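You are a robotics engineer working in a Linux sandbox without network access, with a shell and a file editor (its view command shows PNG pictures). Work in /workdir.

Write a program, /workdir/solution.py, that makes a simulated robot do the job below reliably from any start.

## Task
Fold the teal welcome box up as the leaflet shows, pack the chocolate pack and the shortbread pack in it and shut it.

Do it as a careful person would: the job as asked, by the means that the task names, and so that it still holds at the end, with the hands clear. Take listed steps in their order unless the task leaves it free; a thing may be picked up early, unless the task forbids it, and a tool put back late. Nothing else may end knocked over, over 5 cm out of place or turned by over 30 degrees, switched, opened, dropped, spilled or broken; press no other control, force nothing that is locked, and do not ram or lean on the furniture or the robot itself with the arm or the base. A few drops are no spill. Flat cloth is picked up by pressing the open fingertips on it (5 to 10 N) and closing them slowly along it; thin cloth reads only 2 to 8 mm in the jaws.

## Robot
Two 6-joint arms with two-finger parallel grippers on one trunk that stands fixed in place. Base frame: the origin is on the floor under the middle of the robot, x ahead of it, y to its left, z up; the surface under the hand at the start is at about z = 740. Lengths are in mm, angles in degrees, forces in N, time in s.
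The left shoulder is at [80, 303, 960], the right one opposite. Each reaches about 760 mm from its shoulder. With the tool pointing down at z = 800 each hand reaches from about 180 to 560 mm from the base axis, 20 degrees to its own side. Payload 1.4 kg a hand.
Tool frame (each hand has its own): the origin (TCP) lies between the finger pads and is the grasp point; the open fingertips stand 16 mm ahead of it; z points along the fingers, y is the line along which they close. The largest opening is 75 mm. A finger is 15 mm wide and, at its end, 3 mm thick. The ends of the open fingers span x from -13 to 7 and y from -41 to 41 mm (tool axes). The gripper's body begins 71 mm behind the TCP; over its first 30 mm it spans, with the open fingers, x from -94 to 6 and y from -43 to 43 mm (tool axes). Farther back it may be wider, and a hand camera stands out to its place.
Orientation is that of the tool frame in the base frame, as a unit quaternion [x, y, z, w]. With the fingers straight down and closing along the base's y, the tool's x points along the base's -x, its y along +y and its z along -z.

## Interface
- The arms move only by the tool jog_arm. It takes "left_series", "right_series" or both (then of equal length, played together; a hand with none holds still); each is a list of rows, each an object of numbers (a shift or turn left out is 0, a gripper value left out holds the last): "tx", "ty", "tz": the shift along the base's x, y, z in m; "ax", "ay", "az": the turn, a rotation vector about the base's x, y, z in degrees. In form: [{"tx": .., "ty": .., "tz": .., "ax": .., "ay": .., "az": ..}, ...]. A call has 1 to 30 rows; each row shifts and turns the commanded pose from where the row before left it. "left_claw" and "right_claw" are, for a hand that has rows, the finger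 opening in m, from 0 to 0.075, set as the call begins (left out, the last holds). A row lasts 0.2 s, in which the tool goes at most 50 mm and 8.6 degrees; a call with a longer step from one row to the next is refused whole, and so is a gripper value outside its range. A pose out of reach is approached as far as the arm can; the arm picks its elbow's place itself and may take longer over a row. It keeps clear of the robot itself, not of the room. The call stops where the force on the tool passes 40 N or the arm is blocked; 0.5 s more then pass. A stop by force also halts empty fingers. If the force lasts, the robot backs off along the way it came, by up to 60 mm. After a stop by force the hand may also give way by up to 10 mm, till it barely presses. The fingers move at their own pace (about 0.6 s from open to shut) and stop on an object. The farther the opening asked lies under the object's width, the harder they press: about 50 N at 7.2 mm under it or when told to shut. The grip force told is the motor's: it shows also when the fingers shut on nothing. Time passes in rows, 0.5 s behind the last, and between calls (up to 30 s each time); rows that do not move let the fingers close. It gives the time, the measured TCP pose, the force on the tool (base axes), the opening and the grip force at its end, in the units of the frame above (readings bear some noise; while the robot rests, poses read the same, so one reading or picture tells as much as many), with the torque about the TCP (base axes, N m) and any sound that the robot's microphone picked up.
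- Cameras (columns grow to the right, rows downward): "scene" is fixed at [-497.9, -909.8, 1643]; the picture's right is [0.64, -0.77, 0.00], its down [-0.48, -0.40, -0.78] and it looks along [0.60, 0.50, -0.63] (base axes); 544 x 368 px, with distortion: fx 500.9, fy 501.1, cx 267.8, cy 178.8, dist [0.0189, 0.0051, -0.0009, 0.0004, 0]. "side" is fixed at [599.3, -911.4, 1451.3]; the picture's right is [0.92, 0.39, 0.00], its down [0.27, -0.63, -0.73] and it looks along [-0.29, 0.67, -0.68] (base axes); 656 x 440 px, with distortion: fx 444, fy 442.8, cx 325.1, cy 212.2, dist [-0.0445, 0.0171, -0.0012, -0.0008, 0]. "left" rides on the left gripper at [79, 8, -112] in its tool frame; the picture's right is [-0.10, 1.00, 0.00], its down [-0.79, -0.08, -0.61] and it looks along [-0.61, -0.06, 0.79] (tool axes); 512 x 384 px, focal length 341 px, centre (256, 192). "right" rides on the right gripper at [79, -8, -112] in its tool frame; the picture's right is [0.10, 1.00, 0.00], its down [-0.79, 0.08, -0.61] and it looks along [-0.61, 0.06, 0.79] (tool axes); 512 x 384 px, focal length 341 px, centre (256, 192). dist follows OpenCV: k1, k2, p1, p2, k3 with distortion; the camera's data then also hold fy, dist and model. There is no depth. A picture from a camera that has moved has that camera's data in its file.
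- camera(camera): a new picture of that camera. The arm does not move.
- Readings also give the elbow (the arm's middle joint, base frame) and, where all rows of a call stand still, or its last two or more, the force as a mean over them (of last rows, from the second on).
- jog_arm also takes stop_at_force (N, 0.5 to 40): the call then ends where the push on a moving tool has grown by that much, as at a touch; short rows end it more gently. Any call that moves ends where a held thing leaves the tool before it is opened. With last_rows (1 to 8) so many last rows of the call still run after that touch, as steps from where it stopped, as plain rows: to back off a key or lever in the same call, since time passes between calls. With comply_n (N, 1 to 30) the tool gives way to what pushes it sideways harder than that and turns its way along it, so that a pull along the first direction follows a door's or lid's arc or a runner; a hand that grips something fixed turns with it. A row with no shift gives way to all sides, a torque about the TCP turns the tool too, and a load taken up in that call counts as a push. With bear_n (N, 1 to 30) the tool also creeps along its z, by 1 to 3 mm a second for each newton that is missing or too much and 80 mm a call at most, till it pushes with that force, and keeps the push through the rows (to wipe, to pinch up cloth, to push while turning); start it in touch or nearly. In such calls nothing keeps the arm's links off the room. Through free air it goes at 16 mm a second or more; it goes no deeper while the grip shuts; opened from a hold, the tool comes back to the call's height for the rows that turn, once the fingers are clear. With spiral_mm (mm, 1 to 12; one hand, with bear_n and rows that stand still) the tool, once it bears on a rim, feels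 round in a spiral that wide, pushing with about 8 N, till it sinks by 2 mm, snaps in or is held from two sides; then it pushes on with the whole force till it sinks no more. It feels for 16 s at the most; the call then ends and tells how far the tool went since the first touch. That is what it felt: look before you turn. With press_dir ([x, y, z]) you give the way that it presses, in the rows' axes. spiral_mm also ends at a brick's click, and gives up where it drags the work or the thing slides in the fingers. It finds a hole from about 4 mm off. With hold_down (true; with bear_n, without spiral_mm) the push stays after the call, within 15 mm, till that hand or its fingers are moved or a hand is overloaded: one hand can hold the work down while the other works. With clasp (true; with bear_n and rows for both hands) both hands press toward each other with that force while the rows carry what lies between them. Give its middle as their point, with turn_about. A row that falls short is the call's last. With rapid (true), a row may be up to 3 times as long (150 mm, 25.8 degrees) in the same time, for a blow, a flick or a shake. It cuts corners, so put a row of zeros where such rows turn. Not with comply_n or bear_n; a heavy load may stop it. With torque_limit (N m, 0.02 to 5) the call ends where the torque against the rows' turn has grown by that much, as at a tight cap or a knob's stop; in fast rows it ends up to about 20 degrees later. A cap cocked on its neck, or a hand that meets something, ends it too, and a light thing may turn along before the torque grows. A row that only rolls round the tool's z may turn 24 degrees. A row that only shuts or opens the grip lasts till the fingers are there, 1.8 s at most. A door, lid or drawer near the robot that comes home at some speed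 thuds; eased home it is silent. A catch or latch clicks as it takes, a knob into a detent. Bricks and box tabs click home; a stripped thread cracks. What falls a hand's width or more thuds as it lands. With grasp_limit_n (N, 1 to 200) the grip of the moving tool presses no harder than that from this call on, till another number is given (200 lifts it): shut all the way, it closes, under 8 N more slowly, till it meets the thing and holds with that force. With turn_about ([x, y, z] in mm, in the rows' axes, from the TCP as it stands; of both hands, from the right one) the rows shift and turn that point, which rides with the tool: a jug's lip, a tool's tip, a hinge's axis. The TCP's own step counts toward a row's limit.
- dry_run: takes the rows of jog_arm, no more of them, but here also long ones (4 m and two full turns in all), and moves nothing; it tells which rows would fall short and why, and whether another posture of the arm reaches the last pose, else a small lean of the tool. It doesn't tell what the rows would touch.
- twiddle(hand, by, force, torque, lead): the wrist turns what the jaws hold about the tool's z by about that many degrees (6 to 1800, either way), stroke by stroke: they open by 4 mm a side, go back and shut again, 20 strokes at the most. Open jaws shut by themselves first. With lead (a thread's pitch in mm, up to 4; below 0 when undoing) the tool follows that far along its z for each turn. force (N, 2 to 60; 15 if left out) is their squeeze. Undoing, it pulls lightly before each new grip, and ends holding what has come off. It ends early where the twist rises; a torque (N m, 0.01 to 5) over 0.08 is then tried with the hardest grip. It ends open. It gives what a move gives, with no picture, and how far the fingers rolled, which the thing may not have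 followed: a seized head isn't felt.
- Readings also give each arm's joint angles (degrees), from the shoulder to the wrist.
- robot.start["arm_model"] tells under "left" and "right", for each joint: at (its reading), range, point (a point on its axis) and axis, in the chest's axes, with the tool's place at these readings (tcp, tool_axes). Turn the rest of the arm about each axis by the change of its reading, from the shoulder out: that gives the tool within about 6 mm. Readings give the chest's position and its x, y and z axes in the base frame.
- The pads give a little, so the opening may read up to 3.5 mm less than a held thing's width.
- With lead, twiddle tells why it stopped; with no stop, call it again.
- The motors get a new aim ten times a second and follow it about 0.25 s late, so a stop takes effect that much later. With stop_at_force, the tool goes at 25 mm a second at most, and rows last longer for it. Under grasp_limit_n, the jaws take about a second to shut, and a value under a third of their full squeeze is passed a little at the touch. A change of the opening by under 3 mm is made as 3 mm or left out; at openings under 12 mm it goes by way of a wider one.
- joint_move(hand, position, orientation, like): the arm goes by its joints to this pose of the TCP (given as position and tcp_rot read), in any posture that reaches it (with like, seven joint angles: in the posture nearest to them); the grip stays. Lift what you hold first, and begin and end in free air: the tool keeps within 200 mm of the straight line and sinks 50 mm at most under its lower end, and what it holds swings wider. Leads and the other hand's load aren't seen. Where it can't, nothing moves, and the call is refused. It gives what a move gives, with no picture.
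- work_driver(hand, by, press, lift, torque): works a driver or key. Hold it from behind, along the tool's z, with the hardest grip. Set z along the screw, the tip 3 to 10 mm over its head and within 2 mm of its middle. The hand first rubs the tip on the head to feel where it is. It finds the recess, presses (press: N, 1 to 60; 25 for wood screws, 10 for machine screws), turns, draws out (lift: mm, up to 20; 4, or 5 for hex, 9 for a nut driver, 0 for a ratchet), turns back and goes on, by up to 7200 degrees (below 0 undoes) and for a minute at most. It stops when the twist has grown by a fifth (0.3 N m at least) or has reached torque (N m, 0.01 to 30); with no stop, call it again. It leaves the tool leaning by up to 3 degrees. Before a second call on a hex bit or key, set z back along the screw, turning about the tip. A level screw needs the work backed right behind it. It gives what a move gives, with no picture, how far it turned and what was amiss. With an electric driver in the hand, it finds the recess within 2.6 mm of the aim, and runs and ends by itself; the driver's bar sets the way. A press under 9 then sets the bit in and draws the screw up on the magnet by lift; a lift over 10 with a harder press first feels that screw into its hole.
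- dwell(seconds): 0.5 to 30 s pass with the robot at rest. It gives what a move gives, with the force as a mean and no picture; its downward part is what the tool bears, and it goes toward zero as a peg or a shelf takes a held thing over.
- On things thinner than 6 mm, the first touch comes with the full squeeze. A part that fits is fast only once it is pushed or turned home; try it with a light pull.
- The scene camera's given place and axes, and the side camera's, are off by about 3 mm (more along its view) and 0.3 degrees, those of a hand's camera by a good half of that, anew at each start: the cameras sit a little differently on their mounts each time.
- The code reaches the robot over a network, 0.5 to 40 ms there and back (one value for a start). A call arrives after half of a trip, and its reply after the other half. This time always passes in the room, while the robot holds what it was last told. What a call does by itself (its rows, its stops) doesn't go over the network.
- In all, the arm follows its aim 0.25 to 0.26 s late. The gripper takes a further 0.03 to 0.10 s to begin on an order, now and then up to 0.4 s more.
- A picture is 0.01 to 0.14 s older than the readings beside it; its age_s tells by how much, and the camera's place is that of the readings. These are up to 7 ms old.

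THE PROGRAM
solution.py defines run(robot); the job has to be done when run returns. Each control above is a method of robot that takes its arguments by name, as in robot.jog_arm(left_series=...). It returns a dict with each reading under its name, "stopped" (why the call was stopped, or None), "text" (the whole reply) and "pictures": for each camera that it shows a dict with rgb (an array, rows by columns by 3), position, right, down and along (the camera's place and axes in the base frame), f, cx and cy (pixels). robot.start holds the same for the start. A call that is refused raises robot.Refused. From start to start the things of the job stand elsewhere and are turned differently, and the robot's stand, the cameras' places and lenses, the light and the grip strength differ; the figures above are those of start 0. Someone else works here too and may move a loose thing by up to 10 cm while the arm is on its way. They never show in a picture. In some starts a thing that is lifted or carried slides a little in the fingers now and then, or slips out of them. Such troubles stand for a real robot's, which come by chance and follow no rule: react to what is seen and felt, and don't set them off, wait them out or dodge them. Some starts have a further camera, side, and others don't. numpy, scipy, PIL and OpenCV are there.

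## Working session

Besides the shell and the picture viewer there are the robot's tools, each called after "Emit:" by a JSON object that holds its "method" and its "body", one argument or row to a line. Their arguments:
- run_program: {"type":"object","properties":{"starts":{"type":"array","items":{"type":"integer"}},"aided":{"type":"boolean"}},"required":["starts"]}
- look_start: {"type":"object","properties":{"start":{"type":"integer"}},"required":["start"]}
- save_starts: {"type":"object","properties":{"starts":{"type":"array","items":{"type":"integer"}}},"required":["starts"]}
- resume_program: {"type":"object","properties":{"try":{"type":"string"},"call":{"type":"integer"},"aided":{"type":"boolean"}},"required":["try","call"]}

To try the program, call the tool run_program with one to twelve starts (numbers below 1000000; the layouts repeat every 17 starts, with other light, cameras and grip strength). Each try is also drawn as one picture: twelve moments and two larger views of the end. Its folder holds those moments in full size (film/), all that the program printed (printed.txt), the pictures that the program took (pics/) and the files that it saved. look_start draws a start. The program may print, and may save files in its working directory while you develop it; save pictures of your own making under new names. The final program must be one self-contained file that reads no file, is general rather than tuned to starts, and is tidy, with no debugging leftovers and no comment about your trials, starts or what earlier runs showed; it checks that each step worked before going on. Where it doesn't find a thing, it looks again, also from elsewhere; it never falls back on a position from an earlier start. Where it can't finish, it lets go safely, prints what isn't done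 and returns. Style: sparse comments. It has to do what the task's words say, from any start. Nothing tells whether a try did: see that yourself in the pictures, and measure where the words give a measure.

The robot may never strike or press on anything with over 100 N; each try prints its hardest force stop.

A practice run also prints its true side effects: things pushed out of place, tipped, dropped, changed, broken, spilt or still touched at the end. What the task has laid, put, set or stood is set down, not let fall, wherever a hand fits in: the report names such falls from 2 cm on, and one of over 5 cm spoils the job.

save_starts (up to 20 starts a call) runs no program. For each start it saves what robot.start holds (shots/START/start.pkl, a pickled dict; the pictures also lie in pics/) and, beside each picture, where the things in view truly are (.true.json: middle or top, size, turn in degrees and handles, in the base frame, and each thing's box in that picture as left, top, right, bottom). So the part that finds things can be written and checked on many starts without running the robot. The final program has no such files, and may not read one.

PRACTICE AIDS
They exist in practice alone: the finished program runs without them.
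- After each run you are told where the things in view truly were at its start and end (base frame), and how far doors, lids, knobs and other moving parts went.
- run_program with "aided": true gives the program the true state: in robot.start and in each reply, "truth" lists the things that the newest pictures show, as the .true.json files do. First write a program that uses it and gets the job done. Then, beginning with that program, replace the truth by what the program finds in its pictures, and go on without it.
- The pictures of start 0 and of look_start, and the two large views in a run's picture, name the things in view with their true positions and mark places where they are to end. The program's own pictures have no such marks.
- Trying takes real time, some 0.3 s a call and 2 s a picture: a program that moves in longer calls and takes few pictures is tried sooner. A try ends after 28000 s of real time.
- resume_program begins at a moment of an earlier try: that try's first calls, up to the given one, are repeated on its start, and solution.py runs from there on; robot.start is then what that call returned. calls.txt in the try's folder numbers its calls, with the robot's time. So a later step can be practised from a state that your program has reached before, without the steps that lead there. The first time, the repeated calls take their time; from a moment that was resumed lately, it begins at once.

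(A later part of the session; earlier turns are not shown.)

```bash
cd /workdir/dev; cat folds.py
```

```text
from job import *

# ---------------------------------------------------------------- moves

LENGTH = {'side': 49.2, 'front': 49.2, 'inner': 48.1, 'top': 54.8, 'flap': 40.8, 'wing': 40.8, 'front ear': 60.7, 'back ear': 56.7}
PLACES = {'side': (0, -35, 35), 'inner': (0, -15, 15), 'top': (0, -15, 15), 'flap': (0, -40, 40), 'wing': (222, 205, 240)}

FRONT = ['front', 'top', 'inner']


def kind(name):
    return name.strip('+-')


def carried_by(name):
    return [n for n, moved in zip(NAMES, MOVED_BY[:, CREASES.index(name)]) if moved]


def sets_to(angle):
    """Where a crease comes to rest after it has been held at an angle."""
    return max(0.65 * (angle - 11), 0)


def lowest_corner(R, ys):
    corners = np.array([(x, y, 16.0) for x in (-5, 6) for y in ys])
    return corners[(corners @ R[2]).argmin()]


def give(cell, hand, pose, push):
    """How far the arm yields to a push."""
    q = ik(hand, *pose)[0]
    return np.linalg.norm(jacobian(hand, q)[:3] @ cell.arms[hand].strain(q, push / 10)) * 10


def wrapped(angle, period=2 * np.pi):
    return (angle + period / 2) % period - period / 2


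class Hold:
    """Shut fingers pressing on a point; given a path of points, they take what they press on along it."""
    within = np.inf

    def __init__(self, cell, force, hand, path, turn, lean, spin):
        self.hand, self.push = hand, -force * UP
        ahead = bearing(hand, np.mean(path, 0))
        self.R = leaning(ahead + turn, lean, ahead + spin)
        self.tip = lowest_corner(self.R, (-3, 3))
        self.path = np.array(path) - self.R @ self.tip
        self.p = self.path[0]
        self.cost = give(cell, hand, (self.p, self.R), self.push) / 300

    def outline(self):
        return [(p, self.R, 0, self.push) for p in self.path[::4]] + [(self.p + 60 * UP, self.R, 0, 0 * UP)]

    def stance(self):
        return [(self.p, self.R)]


class Crease:
    """A panel's crease in the room, at one place along it."""

    def __init__(self, state, name, shift):
        parent, at, axis, _ = PANELS[name]
        R, t = panel_frame(state, parent)
        self.length = LENGTH.get(kind(name))
        self.origin = R @ [*np.add(at, np.abs(axis) * shift), 0] + t
        self.axis, self.normal = R @ [*axis, 0], R[:, 2]
        self.out = np.cross(self.normal, self.axis)

    def along(self, angle):
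        return self.out * np.cos(angle * RAD) + self.normal * np.sin(angle * RAD)


class Pinch(Crease):
    """One fingertip stands on the lying card behind a crease, while the other takes the panel's edge up and over."""
    push = -20 * UP

    def __init__(self, cell, name, rest, back, top, hand, flip, lean, shift):
        super().__init__(cell.belief.state, name, shift)
        self.hand, self.flip, self.rest, self.back, self.top = hand, flip, rest, back, top
        self.reach = self.length * np.cos(rest * RAD)
        self.rise = self.length * np.sin(self.rest * RAD) + 25
        self.wide = 75 if rest > 50 else self.reach + back + 3
        self.R = frame(-UP + np.tan(lean * RAD) * self.axis, -flip * self.out)
        self.corner, self.hug = lowest_corner(self.R, [0])[0], self.push - 5 * self.out
        self.foot = self.origin - back * self.out + HALF * UP
        self.cost = (abs(shift - PLACES[kind(name)][0]) / 1000 + abs(lean) / 200 - top / 60 +
                     give(cell, hand, self.pose(top, 50), self.push) / 350)

    def tip(self, width, outer=False):
        return np.array([self.corner, self.flip * (-width / 2 if outer else width / 2 + 3), 16])

    def tips(self, arm):
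        p, R = arm.pose()
        return np.array([self.tip(arm.width, outer) for outer in (False, True)]) @ R.T + p

    def step_to(self, arm):
        self.foot = self.foot + self.out * ((self.tips(arm)[0] - self.foot) @ self.out)

    def pose(self, roll, width, height=0.0):
        R = rot(self.axis * roll * RAD) @ self.R
        return self.foot + height * UP - R @ self.tip(width), R

    def edgewise(self, roll, width, gap, height):
        """The outer fingertip on the table at the panel's edge."""
        R = rot(self.axis * roll * RAD) @ self.R
        return self.origin + (self.reach + gap) * self.out + (height - HALF) * UP - R @ self.tip(width, True), R

    def holding(self, angle):
        """The roll and the opening at which the outer finger holds the panel at an angle."""
        roll = np.clip(angle - 80, 0, self.top)
        tilt = (angle - roll) * RAD
        if tilt < np.pi / 2:
            return roll, self.back * np.cos(roll * RAD) + self.length * np.cos(tilt) - 3
        return roll, (self.back * np.sin(angle * RAD) + HALF * (1 + np.cos(angle * RAD))) / np.sin(tilt) - 3

    def outline(self):
        return [(*self.pose(roll, width, height), width, self.push * (height == 0))
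                for roll, width, height in ((0, self.wide, self.rise), (-3, self.wide, 0), (self.top, self.wide, 0),
                                            (self.top, self.wide - 15 if self.rest < 50 else 12, 0))]


class Grip:
    """A panel held by its faces and taken through shapes of the box. A stage is a shape (degrees by crease, or a place),
    a lift in N that leads the hand on the way there, and the seconds for which the shape is held."""
    opening, thickness, squeeze = 30, 3.0, 0

    def __init__(self, cell, name, hand, flip, lean, shift, radius, stages, cost, held=None):
        self.name, self.hand, self.stages, self.cost = name, hand, stages, cost
        if name == 'front':
            self.opening, self.thickness, self.squeeze = 36, 9.7, 3
        at, axis = (np.array([*part, 0.0]) for part in PANELS[name][1:3])
        out = np.cross(UP, axis)
        self.R = frame(-out * np.cos(lean * RAD) + axis * np.sin(lean * RAD), flip * UP)
        self.tip = np.array([6.0 if self.R[:, 0] @ out < 0 else -5.0, 0, 16])
        self.p = at + np.abs(axis) * shift + radius * out + (self.thickness / 2 - HALF) * UP - self.R @ self.tip
        self.states, self.held = [cell.belief.state], held or len(stages)
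        for shape, _, _ in stages:
            self.states.append(shaped(self.states[-1], shape))
        del self.states[0]

    def pose(self, state, back=0.0):
        R, t = panel_frame(state, self.name)
        return R @ (self.p - back * self.R[:, 2]) + t, R @ self.R

    def steps(self, k, degrees=6.0):
        a, b = self.states[k - 1:k + 1]
        far = np.linalg.norm(self.pose(a)[0] - self.pose(b)[0]) / 2.5
        return np.linspace(a, b, int(max(np.abs(b - a)[2:].max() / RAD, far) / degrees) + 2)[1:]

    def approach(self):
        return [self.pose(self.states[0], back) for back in (45, 0)]

    def outline(self, shared=False):
        states = [state for k in range(1, self.held if shared else len(self.states)) for state in self.steps(k, 36)]
        return [(*pose, self.opening, 0 * UP) for pose in self.approach()] + [(*self.pose(state), 3, 0 * UP) for state in states] + [
            (*self.pose(self.states[-1], 45), 30, 0 * UP)] * (not shared or self.held == len(self.states))


class Prop(Grip):
    """A grip on the finished front wall that keeps the tray down: by a push near the wall, and by the wall's lean beyond it."""

    def __init__(self, cell, flip, lean, shift):
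        super().__init__(cell, 'front', 'left', flip, lean, shift, 24, [({}, 0, 0)] * 2, abs(lean) / 200 + abs(shift) / 500)
        self.bearing = (*self.pose(shaped(self.states[0], {'front': 94})), -8 * UP)

    def stance(self):
        return [self.pose(self.states[0])]


class Scoop(Grip, Crease):
    """A grip on a panel that lies low: one finger goes behind its edge, and it rights itself between the closing fingers."""
    opening = 66

    def __init__(self, cell, name, rest, hand, flip, lean, shift, stages, cost, held=None):
        Crease.__init__(self, shaped(cell.belief.state, stages[0][0]), name, shift)
        self.rest, self.low = rest, stages[0][0][name]
        room = self.edge(rest)[2] - TABLE - 3 * self.along(self.low + 90)[2] - 1
        self.depth = min(room / max(self.along(self.low)[2], 0.1), 0.42 * self.length, 18)
        self.gap = np.clip(room - self.depth, 8, 15)
        super().__init__(cell, name, hand, flip, lean, shift, self.length - self.depth, stages, cost, held)

    def edge(self, angle):
        return self.origin + self.along(angle) * self.length - self.along(angle + 90) * HALF

    def behind(self, angle, width, depth, gap=0.0):
        R = self.pose(self.states[0])[1]
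        return self.edge(angle) - depth * self.along(self.low) + (width / 2 - gap) * self.along(self.low + 90) - R @ self.tip, R

    def approach(self):
        return [self.behind(self.rest, self.opening, depth, self.gap) for depth in (-25, -4, self.depth + 1)]


# ---------------------------------------------------------------- folding


class Folder(Cell):
    def wait(self, seconds):
        self.take(self.robot.dwell(seconds=seconds))

    def presses(self, hand, paths, force, leans=(20, 40), skip=()):
        return self.choose([Hold(self, force, hand, path, turn, lean, spin) for path in paths
                            for turn in (-60, -30, 0, 30, 60) for lean in leans for spin in (90, 180, 270)], skip)

    def weights(self, hand, spots, force):
        """Ways to hold the card down at one of these spots."""
        return self.presses(hand, [[self.spot(x, y, 2 * HALF)] for x, y in spots], force)

    def match(self, moves, skip, holds=None, room=20):
        """The best move, the hold of the other hand that goes with it, and how well they fit."""
        moves = self.choose(moves(), skip)[:14]
        if not moves or holds is None:
            return (moves[0], None, moves[0].fit) if moves else (None, None, 0.0)
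        holds, best, merit = holds(), (None, None, 0.0), -np.inf
        for move in moves:
            space = self.beside(move)
            for hold in holds:
                if min(move.fit, hold.fit) - move.cost - hold.cost > merit:
                    fit = min(move.fit, hold.fit, *((space.gaps(space.arm.solve(*pose)[0], 0)[1] - room) / 25 for pose in hold.stance()))
                    if fit > 0 and fit - move.cost - hold.cost > merit:
                        best, merit = (move, hold, fit), fit - move.cost - hold.cost
        return best

    def plan(self, purpose, moves, skip, holds=None, room=20):
        """Choose a move and set the other hand to its hold, or out of the way. The box is moved where nothing fits."""
        move, hold, fit = self.match(moves, skip, holds, room)
        if move is None:
            here, fits = self.belief.place.copy(), []
            places = self.places(here)[1:25]
            for place in places:
                self.belief.place[:] = place
                fits.append(self.match(moves, skip, holds, room)[2])
                if fits[-1] > 0.3:
                    break
            self.belief.place[:] = here
            self.note('arranged', None, np.round(fits, 2))
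            if any(fits):
                self.shift(places[np.argmax(fits)])
                move, hold, fit = self.match(moves, skip, holds, room)
        if move is None:
            raise Trouble(f'no hand can {purpose}')
        print(purpose)
        self.note(purpose, None, move.options, hold and hold.options, round(fit, 2))
        self.park(move.hand if hold else OTHER[move.hand])
        if hold:
            self.hold(hold)
        return move, hold

    def places(self, wish):
        """Places to which the box can be slid, those nearest to the wish first."""
        here = self.belief.place
        local = box_cloud(np.zeros(3), self.belief.angles)[::3]
        things = cKDTree(np.vstack([self.fixtures] + [surface(pack.corners(), 6) for pack in self.loose().values()]))

        def gap(place):
            return min(things.query(local @ rz(place[2]).T + [*place[:2], 0], distance_upper_bound=30)[0].min(), 30)
        steps = [np.array([x, y, turn]) for x in range(-60, 61, 20) for y in range(-60, 61, 30) for turn in range(-30, 31, 10)]
        places, least = [], min(gap(here) - 6, 6)
        for step in sorted(steps, key=lambda step: np.linalg.norm(step / [20, 30, 10])):
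            way = np.r_[wish[:2] - here[:2], wrapped(wish[2] - here[2])] + step * [1, 1, RAD]
            base = OUTLINES[0] @ rz((here + way)[2]).T
            if (here + way)[0] + base[:, 0].min() > self.rim[0] - 5 and gap(here + way) > 12 and all(gap(here + way * t) > least for t in (0.2, 0.4, 0.6, 0.8)):
                places.append(here + way)
                if len(places) == 25:
                    break
        return places

    def loose(self):
        """The packs that are not in the box."""
        return {name: pack for name, pack in self.packs.items() if np.abs(self.in_box(pack.centre)[:2]).max() > 80}

    def bring(self, x, y, yaw):
        """Slide the box as near to a place as there is room."""
        for _ in range(4):
            places = self.places(np.array([x, y, yaw * RAD]))
            if not places:
                raise Trouble('there is no room for the box')
            if (np.abs(places[0] - self.belief.place) < [9, 18, 5 * RAD]).all() or not self.shift(places[0]):
                return

    def shift(self, place):
        """Slide the box toward a place, by a wall that stands or else under both hands; tell whether there was a way."""
        walls = [name for name in ('side+', 'side-') if self.belief.angle(name) > 65]
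        goals = [self.belief.place + share * (place - self.belief.place) for share in (1, 0.5, 0.25)]
        flat = max(self.belief.angle(name) for name in FRONT + ['back', 'flap']) < 12
        return any(self.tow(walls, goal, 0.25) or flat and self.drag(goal) for goal in goals) or any(self.tow(walls, goal, 0) for goal in goals)

    def tow(self, walls, place, least):
        def grips():
            return [grip for grip in self.choose([
                Grip(self, name, hand, flip, lean, shift, 25, [({}, 0, 0), ({'place': place}, 0, 0)], abs(lean) / 200 + abs(shift) / 300)
                for name in walls for hand in SIGN for flip in (1, -1) for lean in range(-45, 46, 15) for shift in (-30, 0, 30)], NAMES) if grip.fit > least]
        if not grips():
            return False
        self.locate(self.work('move the box', grips, NAMES))
        return True

    def drag(self, place):
        """The fingertips press far apart, and that one harder which has the longer way."""
        places = np.linspace(self.belief.place, place, 9)
        paths = {y: np.array([rz(at[2]) @ [0, y, 0] + [*at[:2], TABLE + 2 * HALF] for at in places]) for y in (-160, -106, -50, 106, 200, 303)}
        ways = {y: np.linalg.norm(path[-1] - path[0]) + 1 for y, path in paths.items()}
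        holds = {hand: [] for hand in SIGN}
        for y, path in paths.items():
            hand = 'left' if y < 0 else 'right'
            for hold in self.presses(hand, [path], 5 + 6 * ways[y] / max(ways.values()), (10, 25, 40))[:5]:
                hold.cost -= abs(y) / 400
                holds[hand].append(hold)
        for pair in sorted(((a, b) for a in holds['left'] for b in holds['right']), key=lambda pair: sum(hold.cost - hold.fit for hold in pair)):
            postures = [[self.arms[hold.hand].solve(p, hold.R)[0] for p in hold.path[::4]] for hold in pair]
            if all(self.space('left', (), [(b, 0)]).gaps(a, 0)[1] > 25 for a, b in zip(*postures)):
                self.note('drag', None, [(hold.options, self.in_box(hold.p)[1].round(), round(hold.push[2]), round(hold.fit, 2)) for hold in pair])
                self.park('right')
                self.slide(pair)
                self.belief.place[:] = place
                self.belief.loosen(6, 3)
                self.park('right')
                self.locate('left')
                return True
        return False

    def slide(self, holds):
        """Press on something and take it along the holds' paths."""
        for hold in holds:
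            self.hold(hold)
        starts = [self.arms[hold.hand].pose()[0] for hold in holds]
        ways = [hold.path[-1] - hold.p for hold in holds]
        forces = {hold.hand: hold.push - 0.35 * hold.push[2] * way / (np.linalg.norm(way) + 5) for hold, way in zip(holds, ways)}
        steps = np.linspace(0, 8, int(np.abs(ways).max() / 10) + 3)
        self.follow({hold.hand: [(np.array([np.interp(t, range(9), part) for part in hold.path.T]), hold.R) for t in steps] for hold in holds}, force=forces)
        extra = np.zeros((len(holds), 3))
        for _ in range(4):
            short = (np.add(starts, ways) - [self.arms[hold.hand].pose()[0] for hold in holds]) * [1, 1, 0]
            self.note(' short', None, *short[:, :2])
            if np.abs(short).max() < 4:
                break
            extra += np.clip(short, -20, 20)
            self.follow({hold.hand: [(hold.path[-1] + more, hold.R)] * 2 for hold, more in zip(holds, extra)}, force=forces)
        for hold in holds:
            hold.p = np.r_[self.arms[hold.hand].pose()[0][:2], hold.p[2]]
        self.follow({hold.hand: [(hold.p, hold.R, hold.push)] * 2 for hold in holds})
        for hold in holds:
            self.unhold(hold)

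    def hold(self, hold):
        hand = self.holder = hold.hand
        if isinstance(hold, Prop):
            if not self.seize(hold):
                self.release(hold, hold.states[0])
                raise Trouble(f'the {hold.name} was missed')
            return self.follow({hand: [hold.bearing]}, rest=2)
        self.travel(hand, hold.p + 30 * UP, hold.R, 0)
        self.land(hand, hold.p, hold.R, hold.tip, within=hold.within)
        self.bear(hold)

    def bear(self, hold):
        self.follow({hold.hand: [(hold.p - UP, hold.R, share * hold.push) for share in (0.25, 0.5, 0.75, 1)]}, point=hold.tip)

    def unhold(self, hold):
        if isinstance(hold, Prop):
            self.follow({hold.hand: hold.stance() * 2})
            return self.release(hold, hold.states[0])
        self.follow({hold.hand: [(hold.p, hold.R, share * hold.push) for share in (0.6, 0.3, 0)] +
                     [(hold.p + height * UP, hold.R) for height in (10, 25, 45, 60)]}, point=hold.tip)

    def pinch_for(self, name, rest, back, tops):
        def pinches():
            options = [Pinch(self, name, rest, back, top, hand, flip, lean, shift) for hand in SIGN for flip in (1, -1)
                       for top in tops for lean in (-35, -25, -12, 12, 25, 35) for shift in PLACES[kind(name)]]
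            return [pinch for pinch in options if (pinch.foot + (pinch.wide if rest < 50 else 0) * pinch.out)[0] > self.rim[0] + 4]
        return self.plan(f'bend the {name}', pinches, carried_by(name))[0]

    def stand(self, pinch, rolls, width, claw=None, share=1.0, rest=0):
        """Roll and open the hand about its standing fingertip."""
        self.follow({pinch.hand: [pinch.pose(roll, width, -1) for roll in rolls]}, claw and {pinch.hand: claw},
                    {pinch.hand: share * pinch.push}, rest, pinch.tip(width))

    def anchor(self, pinch):
        hand, width = pinch.hand, pinch.wide
        self.travel(hand, *pinch.outline()[0][:3])
        self.land(hand, *pinch.pose(2, width), pinch.tip(width), care=np.outer(pinch.out, pinch.out))
        self.stand(pinch, [2], width, share=0.5)
        self.stand(pinch, [2], width)
        if self.arms[hand].force[2] < 19:
            pinch.push = pinch.push * min(21 / max(self.arms[hand].force[2], 1), 1.35)
            self.stand(pinch, [2], width)

    def leave(self, pinch, roll, width):
        hand, now = pinch.hand, self.arms[pinch.hand].width
        for w in ramp(now, width, 14):
            self.stand(pinch, [roll], w, w, 0.6)
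        self.stand(pinch, [roll], width, share=0.25)
        self.follow({hand: [pinch.pose(roll * (1 - k / 8), width, 12 * k) for k in range(1, 7)]})

    def nip(self, pinch):
        """Stand the outer fingertip on the table at the panel's edge, and roll till the inner one bears and the jaws bite."""
        hand, arm, claw, roll = pinch.hand, self.arms[pinch.hand], pinch.wide, -5.0

        def bear(load=1.0):
            point = pinch.tip(claw, True) + min(arm.grip / 10, 1) * (pinch.tip(claw) - pinch.tip(claw, True))
            self.follow({hand: [pinch.edgewise(roll, claw, 2, -1)] * 2}, {hand: claw}, {hand: load * pinch.hug}, 0, point)
            self.note(f' bear {roll:.1f}', pinch)
            return pinch.tips(arm).mean(0) @ pinch.out
        self.travel(hand, *pinch.edgewise(roll, claw, 4, pinch.rise), claw)
        self.land(hand, *pinch.edgewise(roll, claw, 4, 0), pinch.tip(claw, True), care=np.outer(pinch.out, pinch.out))
        before = [bear(load) for load in (0.4, 0.75, 1)][-1]
        while roll < 7 and claw > pinch.reach - 4 and arm.grip < 11:
            claw -= 3.1
            after = bear()
            if after > before and arm.grip < 11:
                roll, claw = roll + 0.8, claw + 3.1 * (arm.grip < 2)
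                after = bear()
            before = after
        return claw, roll

    def pry(self, name, rest):
        """Pinch a lying panel between its edge and its crease, and roll it up till it keeps a bend."""
        pinch = self.pinch_for(name, max(rest, 0), 10, (24, 32, 40, 48))
        hand, arm = pinch.hand, self.arms[pinch.hand]
        claw, roll = self.nip(pinch)
        pinch.step_to(arm)
        with suppress(Slip):
            for ahead in range(16, pinch.top + 1, 4):
                if arm.grip < 1:
                    break
                self.follow({hand: [pinch.pose(step, arm.width, -1) for step in ramp(roll, ahead, 2.5)]},
                            force={hand: pinch.hug}, rest=0, point=pinch.tip(arm.width))
                roll = ahead
                self.note(f' roll {roll:.0f}', pinch)
                if arm.grip < 7.5 and (pinch.origin - pinch.tips(arm)[0]) @ pinch.out > 3:
                    claw -= 3.1
                    self.grip(hand, claw, 1)
                    self.note(' closed', pinch)
        self.wait(7 if arm.grip > 1 else 0.5)
        self.note(' held', pinch)
        pinch.step_to(arm)
        self.leave(pinch, roll, pinch.wide + 3)
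        self.belief.expect(name, sets_to(pinch.rest + roll), 10)
        return self.check(hand, name)

    def seize(self, grip):
        hand, (first, *others) = grip.hand, grip.approach()
        self.travel(hand, *first, grip.opening)
        for pose, step in zip(others, (7, 4)):
            self.go(hand, *pose, step)
        if isinstance(grip, Scoop):
            width = min(grip.depth * np.tan((grip.low - grip.rest) * RAD) + 18, 56) if grip.rest < grip.low else 30
            self.follow({hand: [grip.behind(grip.rest, width, grip.depth + 1, 3)]}, {hand: width})
            self.follow({hand: [grip.behind(a, 3, grip.depth + 2) for a in np.linspace(grip.rest, grip.low, 3)]}, {hand: 0}, rest=2)
        else:
            self.grip(hand, grip.squeeze, 2)
        self.note('shut', hand, self.arms[hand].grip)
        self.squeezes += grip.name == 'front'
        return 0.4 * grip.thickness < self.arms[hand].width < grip.thickness + 2.5

    def release(self, grip, state):
        self.grip(grip.hand, self.arms[grip.hand].width + 28)
        self.go(grip.hand, *grip.pose(state, 45), 12)

    def work(self, purpose, grips, skip, holds=None):
        """Carry out the best of the grips, with the other hand in one of the holds."""
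        grip, hold = self.plan(purpose, grips, skip, holds)
        hand, state = grip.hand, grip.states[0]
        for k, (shape, lift, seconds) in list(enumerate(grip.stages))[1:] if self.seize(grip) else ():
            if k == grip.held:
                self.unhold(hold)
                self.park(hold.hand)
                hold = None
            lead = next(iter(shape)) if lift else 'base'
            self.follow({hand: [(*grip.pose(state), lift * panel_frame(state, lead)[0][:, 2]) for state in grip.steps(k)]})
            state = grip.states[k]
            self.note(f'stage {k}', hand)
            if seconds:
                self.wait(seconds)
        self.release(grip, state)
        if hold:
            self.unhold(hold)
        if state is not grip.states[0]:
            self.belief.assume(state)
        return hand

    def turn_up(self, name):
        """Take a side by its faces and hold it over till the crease has set."""
        rest = self.belief.angle(name)
        hand = self.work(f'take hold of the {name}', lambda: [
            Scoop(self, name, rest, hand, flip, lean, shift, [({name: low}, 0, 0), ({name: high}, 0, 9), ({name: sets_to(high) + 4}, 0, 0)],
                  0.03 * bool(shift) + abs(lean) / 200 + (low - high) / 60)
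            for hand in SIGN for flip in (1, -1) for low in (65, 72, 80) for high in (110, 120, 130, 140)
            for lean in range(-45, 46, 15) for shift in PLACES[kind(name)]], carried_by(name))
        return self.check(hand, name)

    def press_over(self, name, goal, back):
        """Close the fingers on a standing panel till it lies over at an angle, and hold it there till the crease has set."""
        rest = self.belief.angle(name)
        pinch = self.pinch_for(name, rest, back, (24, 30, 36))
        self.anchor(pinch)
        arm, claw, roll = self.arms[pinch.hand], pinch.wide, 2
        for angle in np.r_[rest, np.linspace(90, goal + 8, 7)]:
            before, (roll, width) = roll, pinch.holding(angle)
            claw = min(width, claw - 3.1)
            self.stand(pinch, ramp(before, roll, 3), claw)
            self.grip(pinch.hand, claw, 1)
            self.note(f' over {angle:.0f}' * bool(angle > goal - 5), pinch)
            if angle > goal - 15 and arm.grip > 3:
                break
        self.wait(10)
        self.leave(pinch, roll, 70)
        self.belief.expect(name, sets_to(goal), 10)
        return self.check(pinch.hand, name)

    def crease(self, name, goal, back):
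        """The next step in working a panel up from the table and over toward the goal angle."""
        angle = self.belief.angle(name)
        if angle < 22:
            self.pry(name, angle)
        elif angle < 48:
            self.turn_up(name)
        else:
            self.press_over(name, goal, back)
```

```bash
cd /workdir/dev; cat job.py box.py
```

```text
from plan import *


class Cell(Rig):
    """The robot with what it knows of the table."""

    def __init__(self, robot):
        super().__init__(robot)
        self.packs, self.fixtures, self.rim, self.holder = {}, NOTHING, None, None
        self.squeezes = self.pressings = 0
        self.belief, self.creased = Belief(self.arms, self.packs), set()
        self.random = np.random.default_rng(0)

    def spot(self, x, y, z=0.0):
        """A point of the box's frame (z over the table) in the room."""
        place = self.belief.place
        return rz(place[2]) @ [x, y, z] + [place[0], place[1], TABLE]

    def way(self, x, y, z=0.0):
        return rz(self.belief.place[2]) @ [x, y, z]

    def in_box(self, p):
        return (p - self.spot(0, 0)) @ rz(self.belief.place[2])

    def space(self, hand, skip=None, postures=None):
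        """The room for a hand. Work on the panels in skip leaves these out, and lets the fingertips brush what they hang on."""
        frames = [panel_frame(self.belief.state, name) for name in NAMES]
        clouds = {name: cloud @ R.T + t for name, cloud, (R, t) in zip(NAMES, PANEL_CLOUDS, frames)}
        brushed = clouds.pop(PANELS[skip[0]][0], NOTHING) if skip else NOTHING
        things = np.vstack([cloud for name, cloud in clouds.items() if name not in (skip or ())] +
                           [surface(pack.corners(), 6) for pack in self.packs.values()] + [NOTHING])
        other = self.arms[OTHER[hand]]
        return Space(self.arms[hand], other, postures or [(other.q, other.width)],
                     things if skip is None else things[things[:, 2] > TABLE + 8], brushed, self.fixtures)

    def beside(self, move):
        """The room for the other hand during a move."""
        arm = self.arms[move.hand]
        return self.space(OTHER[move.hand], (), [(arm.solve(*pose[:2])[0], pose[2]) for pose in move.outline(True)])

    def choose(self, moves, skip):
        """The moves that fit while the other hand is parked, best first. A move has a hand, an outline of poses and a cost."""
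        spaces = {hand: self.space(hand, skip, [(ik(OTHER[hand], *HOME[OTHER[hand]])[0], 75)]) for hand in SIGN}
        for move in moves:
            move.fit = spaces[move.hand].rate(move.outline())
        return sorted((move for move in moves if move.fit > 0), key=lambda move: move.cost - move.fit)

    def route(self, hand, goal, width, space=None, room=25.0):
        """Joint rows from here to the goal angles that keep clear of everything, or None."""
        arm, space = self.arms[hand], space or self.space(hand)
        start = arm.aim if arm.synced else arm.q
        first_width = max(width, arm.width)
        ends = np.array([space.gaps(start, first_width), space.gaps(goal, width)])

        def raised(q, by):
            p, R = fk(hand, q)
            inward = unit([60 - p[0], 300 * SIGN[hand] - p[1], 0])
            for lean, back in ((0, 0), (10, 0), (20, 0), (20, 40), (30, 80)):
                up, margin = ik(hand, p + by * UP + back * inward, rot(np.cross(UP, inward) * lean * RAD) @ R)
                if margin > 0.05:
                    return up
            return q

        def clear(rows, slack):
            tips = np.array([fk(hand, q)[0] for q in [start] + rows])
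            gone = np.cumsum(np.linalg.norm(np.diff(tips, axis=0), axis=1))
            for q, s in zip(rows, gone):
                need = np.minimum(room, (ends + 0.25 * np.maximum([[s - slack], [gone[-1] - s - slack]], 0)).min(0) - 3)
                if (np.array(space.gaps(q, first_width if s < 120 else width)) < need).any():
                    return False
            return True
        home = ik(hand, *HOME[hand])[0]
        detours = [(0, 0, []), (0, 60, []), (60, 0, []), (60, 60, []), (120, 120, []), (200, 200, []),
                   (60, 60, [home]), (140, 140, [home]), (220, 220, [home])]
        for slack, (first, last, via) in [(0, detour) for detour in detours] + [(70, detour) for detour in detours[3:]]:
            stops = [start] + ([raised(start, first)] if first else []) + via + ([raised(goal, last)] if last else []) + [goal]
            if clear([q for a, b in zip(stops, stops[1:]) for q in joint_line(hand, a, b, 20, 5)], slack):
                return [q for a, b in zip(stops, stops[1:]) for q in joint_line(hand, a, b)]
        return None

    def travel(self, hand, p, R, width=None, room=25.0):
        arm = self.arms[hand]
        if not arm.synced:
            self.sync(arm)
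        goal, margin = arm.solve(p, R)
        rows = self.route(hand, goal, arm.width if width is None else width, room=room) if margin > 0.02 else None
        if rows is None:
            raise Trouble(f'the {hand} hand has no free way to {np.round(p)}')
        self.run_rows(hand, rows, width)

    def run_rows(self, hand, rows, width=None):
        arm = self.arms[hand]
        rows = rows[:-1] + [rows[-1] + 0.3 * (([arm.aim] + rows)[-2] - rows[-1]), rows[-1]]
        moved = rows[-1] - ([arm.aim] * 3 + rows)[-4]
        if self.play({hand: [arm.command(q) for q in rows]}, None if width is None else {hand: width}):
            arm.learn(moved * (moved * arm.push > 0) * (np.abs(arm.push) == 1))

    def picture(self, name):
        return self.robot.camera(camera=name)['pictures'][name]

    def look(self, name, *sweep):
        return self.belief.update(name, self.picture(name), *sweep)

    def worth(self, hand, q):
        """How much a picture from these joint angles would tell."""
        belief, arm = self.belief, self.arms[hand]
        blank = dict(rgb=np.zeros((384, 512, 3), np.uint8), f=340.6, cx=256, cy=192)
        kept, arm.q = arm.q, q
        view = belief.view(hand, blank)
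        A = belief.sensitivity(hand, blank)
        arm.q = kept
        uv, _, J, _ = visible_edges(view, belief.place, belief.angles)
        J = J[view.inside(uv, 100, 15)]
        H = J.T @ J
        noise = np.diag(np.r_[np.full(3, 0.6), np.full(3, 0.12 * RAD), np.zeros(len(H) - 6)] ** 2)
        H = H @ np.linalg.inv(np.eye(len(H)) + noise @ H)
        return np.linalg.slogdet(np.eye(len(H)) + A @ belief.P @ A.T @ H)[1] * min(1, len(J) / 60)

    def vantage(self, hand, centre, spread, distances, worth, sight=(-0.42, 0, 0.9), tries=24):
        """Take the hand's camera to the best of some places from which it sees a point."""
        arm, space = self.arms[hand], self.space(hand)
        if not arm.synced:
            self.sync(arm)
        unsure = np.sqrt(np.trace(self.belief.P[self.belief.SLOT[hand], self.belief.SLOT[hand]][3:6, 3:6])) > 4 * RAD
        options = []
        for _ in range(800):
            aim = centre + np.r_[self.random.uniform(-spread, spread, 2), 0]
            ahead = bearing(hand, aim)
            R = leaning(ahead + self.random.uniform(-90, 90), self.random.uniform(-10, 40), ahead + 180 + self.random.uniform(-95, 95))
            way = R @ unit(sight)
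            p = aim - way * self.random.uniform(*distances) - R @ arm.mount[0]
            q, margin = ik(hand, p, R)
            if margin > 0.15 and way[2] < -0.5 and abs(p[1]) < 540 and min(space.gaps(q, 75)) > (60 if unsure else 35):
                options.append((worth(q, way) - 0.7 * np.abs(q - arm.q).max(), len(options), q))
                if len(options) == tries:
                    break
        for _, _, q in sorted(options, reverse=True)[:6]:
            rows = self.route(hand, q, 75, space, 45 if unsure else 25)
            if rows:
                self.run_rows(hand, rows, 75)
                return True
        return False

    def survey(self, hand, at=None, spread=110.0, sweep=()):
        """Look at the box from where the hand's camera learns most about it; give the share of its edges that was found."""
        return (self.vantage(hand, self.spot(0, 30) if at is None else at, spread, (210, 360), lambda q, way: self.worth(hand, q))
                and self.look(hand, *sweep))

    def peer(self, hand, at, distance, sight=(-0.42, 0, 0.9)):
        """A steep view of a point on the table, or None."""
        if self.vantage(hand, np.r_[at[:2], TABLE], 8, (distance, distance + 70), lambda q, way: -20 * way[2], sight):
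            return self.belief.view(hand, self.picture(hand))
        return None

    def locate(self, hand):
        for tries in range(7):
            self.belief.loosen(5, 2, 2 * tries)
            if self.survey(hand) > max(0.86 - 0.05 * tries, SURE):
                return
            if tries in (3, 5):
                self.look('scene')
        raise Trouble('the box is not to be seen where it was')

    def check(self, hand, name, spread=10.0):
        """See where a crease has come to rest."""
        self.belief.expect(name, self.belief.angle(name), spread)
        self.belief.loosen(6, 2)
        k, scores = NAMES.index(name), np.zeros(len(SWEEP))
        for tries in range(5):
            R, t = (part[k] for part in panel_frames(self.belief.place, self.belief.angles))
            seen = self.survey(hand, (R @ OUTLINES[k].mean(0) + t) * [1, 1, 0] + TABLE * UP, 45 + 15 * tries, (name, scores)) > SURE
            lead = scores.max() - scores[np.abs(SWEEP - SWEEP[scores.argmax()]) > 12].max()
            if seen and lead > 16 - 4 * tries and self.belief.doubt(name) < 2 + tries:
                return self.belief.angle(name)
            self.belief.expect(name, self.belief.angle(name), spread)
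            if not seen:
                self.belief.loosen(creases=6)
        raise Trouble(f'the {name} is not to be seen')

    def review(self, hand, names, shapes):
        """See which of some sets of angles these creases are nearest to; the first one takes the most room."""
        belief, rows = self.belief, [CREASES.index(name) for name in names]
        states, merits = [shaped(belief.state, dict(zip(names, shape))) for shape in shapes], np.zeros(len(shapes))
        R, t = panel_frame(states[0], names[0])
        found = np.array(shapes, float)
        for _ in range(3):
            belief.assume(states[0])
            if self.vantage(hand, R @ OUTLINES[NAMES.index(names[0])].mean(0) + t, 50, (270, 380), lambda q, way: self.worth(hand, q)):
                picture = self.picture(hand)
                for k, shape in enumerate(shapes):
                    for name, angle in zip(names, shape):
                        belief.expect(name, angle, 7)
                    fit = belief.match(hand, picture, np.zeros(len(NAMES), bool))[1]
                    merits[k] += fit.merit
                    if fit.share > SURE:
                        found[k] = shape + fit.y[9:][rows] / RAD
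                self.note('review', None, merits, found[merits.argmax()])
            if np.diff(np.sort(merits))[-1] > 80:
                break
        for name, angle in zip(names, found[merits.argmax()]):
            belief.expect(name, angle, 8)

    def park(self, hand):
        if np.linalg.norm(self.arms[hand].pose()[0] - HOME[hand][0]) > 40:
            self.travel(hand, *HOME[hand])


def bearing(hand, p):
    return np.degrees(np.arctan2(p[1] - 300 * SIGN[hand], p[0] - 60))


OTHER = {'left': 'right', 'right': 'left'}
HOME = {h: (np.array([290, 400 * s, 990.0]), leaning(20 * s, 15, 180 + 20 * s)) for h, s in SIGN.items()}
from arm import *

# ---------------------------------------------------------------- the box

HALF = 1.5
FLOOR = TABLE + HALF


def mirrored(points):
    return [(-x, y) for x, y in points][::-1]


def make_panels():
    """Name: parent, a point of the crease, the crease's axis, outline on the flat blank (x right, y to the lid)."""
    def both(half):
        return half + mirrored(half)
    panels = {
        'base': (None, None, None, both([(91.5, -81.5), (91.5, 81.5)])),
        'front': ('base', (0, -81.5), (-1, 0), both([(93.5, -130.7), (93.5, -81.5)])),
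        'top': ('front', (0, -130.7), (-1, 0), both([(88.5, -137.4), (88.5, -130.7)])),
        'inner': ('top', (0, -137.4), (-1, 0),
                  both([(34, -185.5), (35, -188.6), (66, -188.6), (67, -185.5), (86, -185.5), (88.5, -137.4)])),
        'back': ('base', (0, 81.5), (1, 0), both([(91, 81.5), (91, 130.6)])),
        'lid': ('back', (0, 130.6), (1, 0), both([(87.2, 130.6), (87.2, 283.7)])),
        'flap': ('lid', (0, 283.7), (1, 0), both([(82.3, 283.7), (71, 324.5)]))}
    halves = {
        'side': ('base', (91.5, 0), (0, -1), [(91.5, -78.3), (140.7, -78.3), (140.7, 78.3), (91.5, 78.3)]),
        'front ear': ('side', (0, -78.3), (-1, 0), [(95, -139), (129, -139), (138.7, -118.2), (138.7, -78.3), (95, -78.3)]),
        'back ear': ('side', (0, 78.3), (1, 0), [(95, 78.3), (138.7, 78.3), (138.7, 114), (129, 135), (95, 135)]),
        'wing': ('lid', (87.2, 0), (0, -1),
                 [(87.2, 137.3), (99.6, 141), (110.2, 152), (120.4, 168), (128, 182), (128, 262), (87.2, 277.3)])}
    for sign, mark in ((1, '+'), (-1, '-')):
        for name, (parent, at, axis, outline) in halves.items():
            panels[name + mark] = (parent + mark if parent == 'side' else parent, (sign * at[0], at[1]),
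                                   (axis[0], sign * axis[1]), outline if sign > 0 else mirrored(outline))
    return panels


PANELS = make_panels()
NAMES = list(PANELS)
CREASES = NAMES[1:]
OUTLINES = [np.array([(x, y, 0.0) for x, y in PANELS[n][3]]) for n in NAMES]
MOVED_BY = np.zeros((len(NAMES), len(CREASES)), bool)
for _k, _name in enumerate(CREASES):
    MOVED_BY[_k + 1] = MOVED_BY[NAMES.index(PANELS[_name][0])]
    MOVED_BY[_k + 1, _k] = True
CREASE_AT, CREASE_AXIS = (np.array([(*PANELS[name][k], 0.0) for name in CREASES]) for k in (1, 2))


def panel_frames(place, angles):
    """Rotation and shift of each panel from the flat blank to the room; place is x, y and yaw."""
    Rs, ts = [rz(place[2])], [np.array([place[0], place[1], FLOOR])]
    for name, angle in zip(CREASES, angles):
        parent, at, axis, _ = PANELS[name]
        k, at = NAMES.index(parent), np.array([*at, 0.0])
        turn = rot(np.array([*axis, 0.0]) * angle)
        Rs.append(Rs[k] @ turn)
        ts.append(ts[k] + Rs[k] @ (at - turn @ at))
    return np.array(Rs), np.array(ts)


def panel_frame(state, name):
    """One panel's frame. A state is the place, the creases' angles, and how far the box is rolled over its back edge."""
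    parent, at, axis, _ = PANELS[name]
    if parent is None:
        turn, edge = rx(-state[-1]), np.array([0, 82.0, 0])
        return rz(state[2]) @ turn, rz(state[2]) @ (edge - turn @ edge) + [state[0], state[1], FLOOR]
    (R, t), at = panel_frame(state, parent), np.array([*at, 0.0])
    turn = rot(np.array([*axis, 0.0]) * state[3 + CREASES.index(name)])
    return R @ turn, t + R @ (at - turn @ at)


def shaped(state, shape):
    """A state with other angles (degrees, by crease) or another place."""
    state = state.copy()
    for name, value in shape.items():
        if name == 'place':
            state[:3] = value
        else:
            state[3 + (CREASES + ['roll']).index(name)] = value * RAD
    return state


def edge_samples(step=5.0):
    """Points on the panels' edges: panel, point, outward normal, and the crease that the edge lies on or -1."""
    out = []
    for k, outline in enumerate(OUTLINES):
        for a, b in zip(outline, np.roll(outline, -1, 0)):
            length = np.linalg.norm(b - a)
            along = (b - a) / length
            normal = np.array([along[1], -along[0], 0])
            crease = -1
            for c, name in enumerate(CREASES):
                parent, at, axis, _ = PANELS[name]
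                on_line = all(abs((e[0] - at[0]) * axis[1] - (e[1] - at[1]) * axis[0]) < 0.01 for e in (a, b))
                if on_line and NAMES[k] in (name, parent):
                    crease = c
            if length > 11:
                out += [(k, a + along * t, normal, crease) for t in np.linspace(3, length - 3, int(length / step))]
    return [np.array(column) for column in zip(*out)]


EDGE_PANEL, EDGE_POINT, EDGE_NORMAL, EDGE_CREASE = edge_samples()
FINE = 4
BLANK = np.full((560 * FINE, 320 * FINE), -1, np.int16)
for _k, _outline in enumerate(OUTLINES):
    cv2.fillPoly(BLANK, [np.int32(np.round((_outline[:, :2] + [160, 210]) * FINE * 16))], _k, shift=4)


def cast(origin, rays, Rs, ts):
    """The panel that each ray from one point meets first (or -1), and whether it meets a teal face or a cut edge."""
    o = np.float32(np.einsum('ki,kij->kj', origin - ts, Rs))
    d = np.float32(Rs.transpose(0, 2, 1) @ rays.T)
    d[:, 2] = np.where(np.abs(d[:, 2]) < 1e-6, 1e-6, d[:, 2])
    own = np.arange(len(NAMES))[:, None]
    best, face = np.full(d[:, 0].shape, np.inf, np.float32), None
    for level in (-1, 0, 1):
        s = (level * HALF * np.sign(d[:, 2]) - o[:, 2:]) / d[:, 2]
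        cell = cv2.remap(BLANK, *(np.clip(o[:, j:j + 1] + (160, 210)[j] + s * d[:, j], -9, 600) * FINE for j in (0, 1)),
                         cv2.INTER_NEAREST, borderValue=-1)
        face = cell >= 0 if face is None else face
        best = np.where((cell == own) & (s > 0), np.minimum(best, s), best)
    first, each = best.argmin(0), np.arange(len(rays))
    met = np.isfinite(best[first, each])
    return np.where(met, first, -1), met & face[first, each]
```

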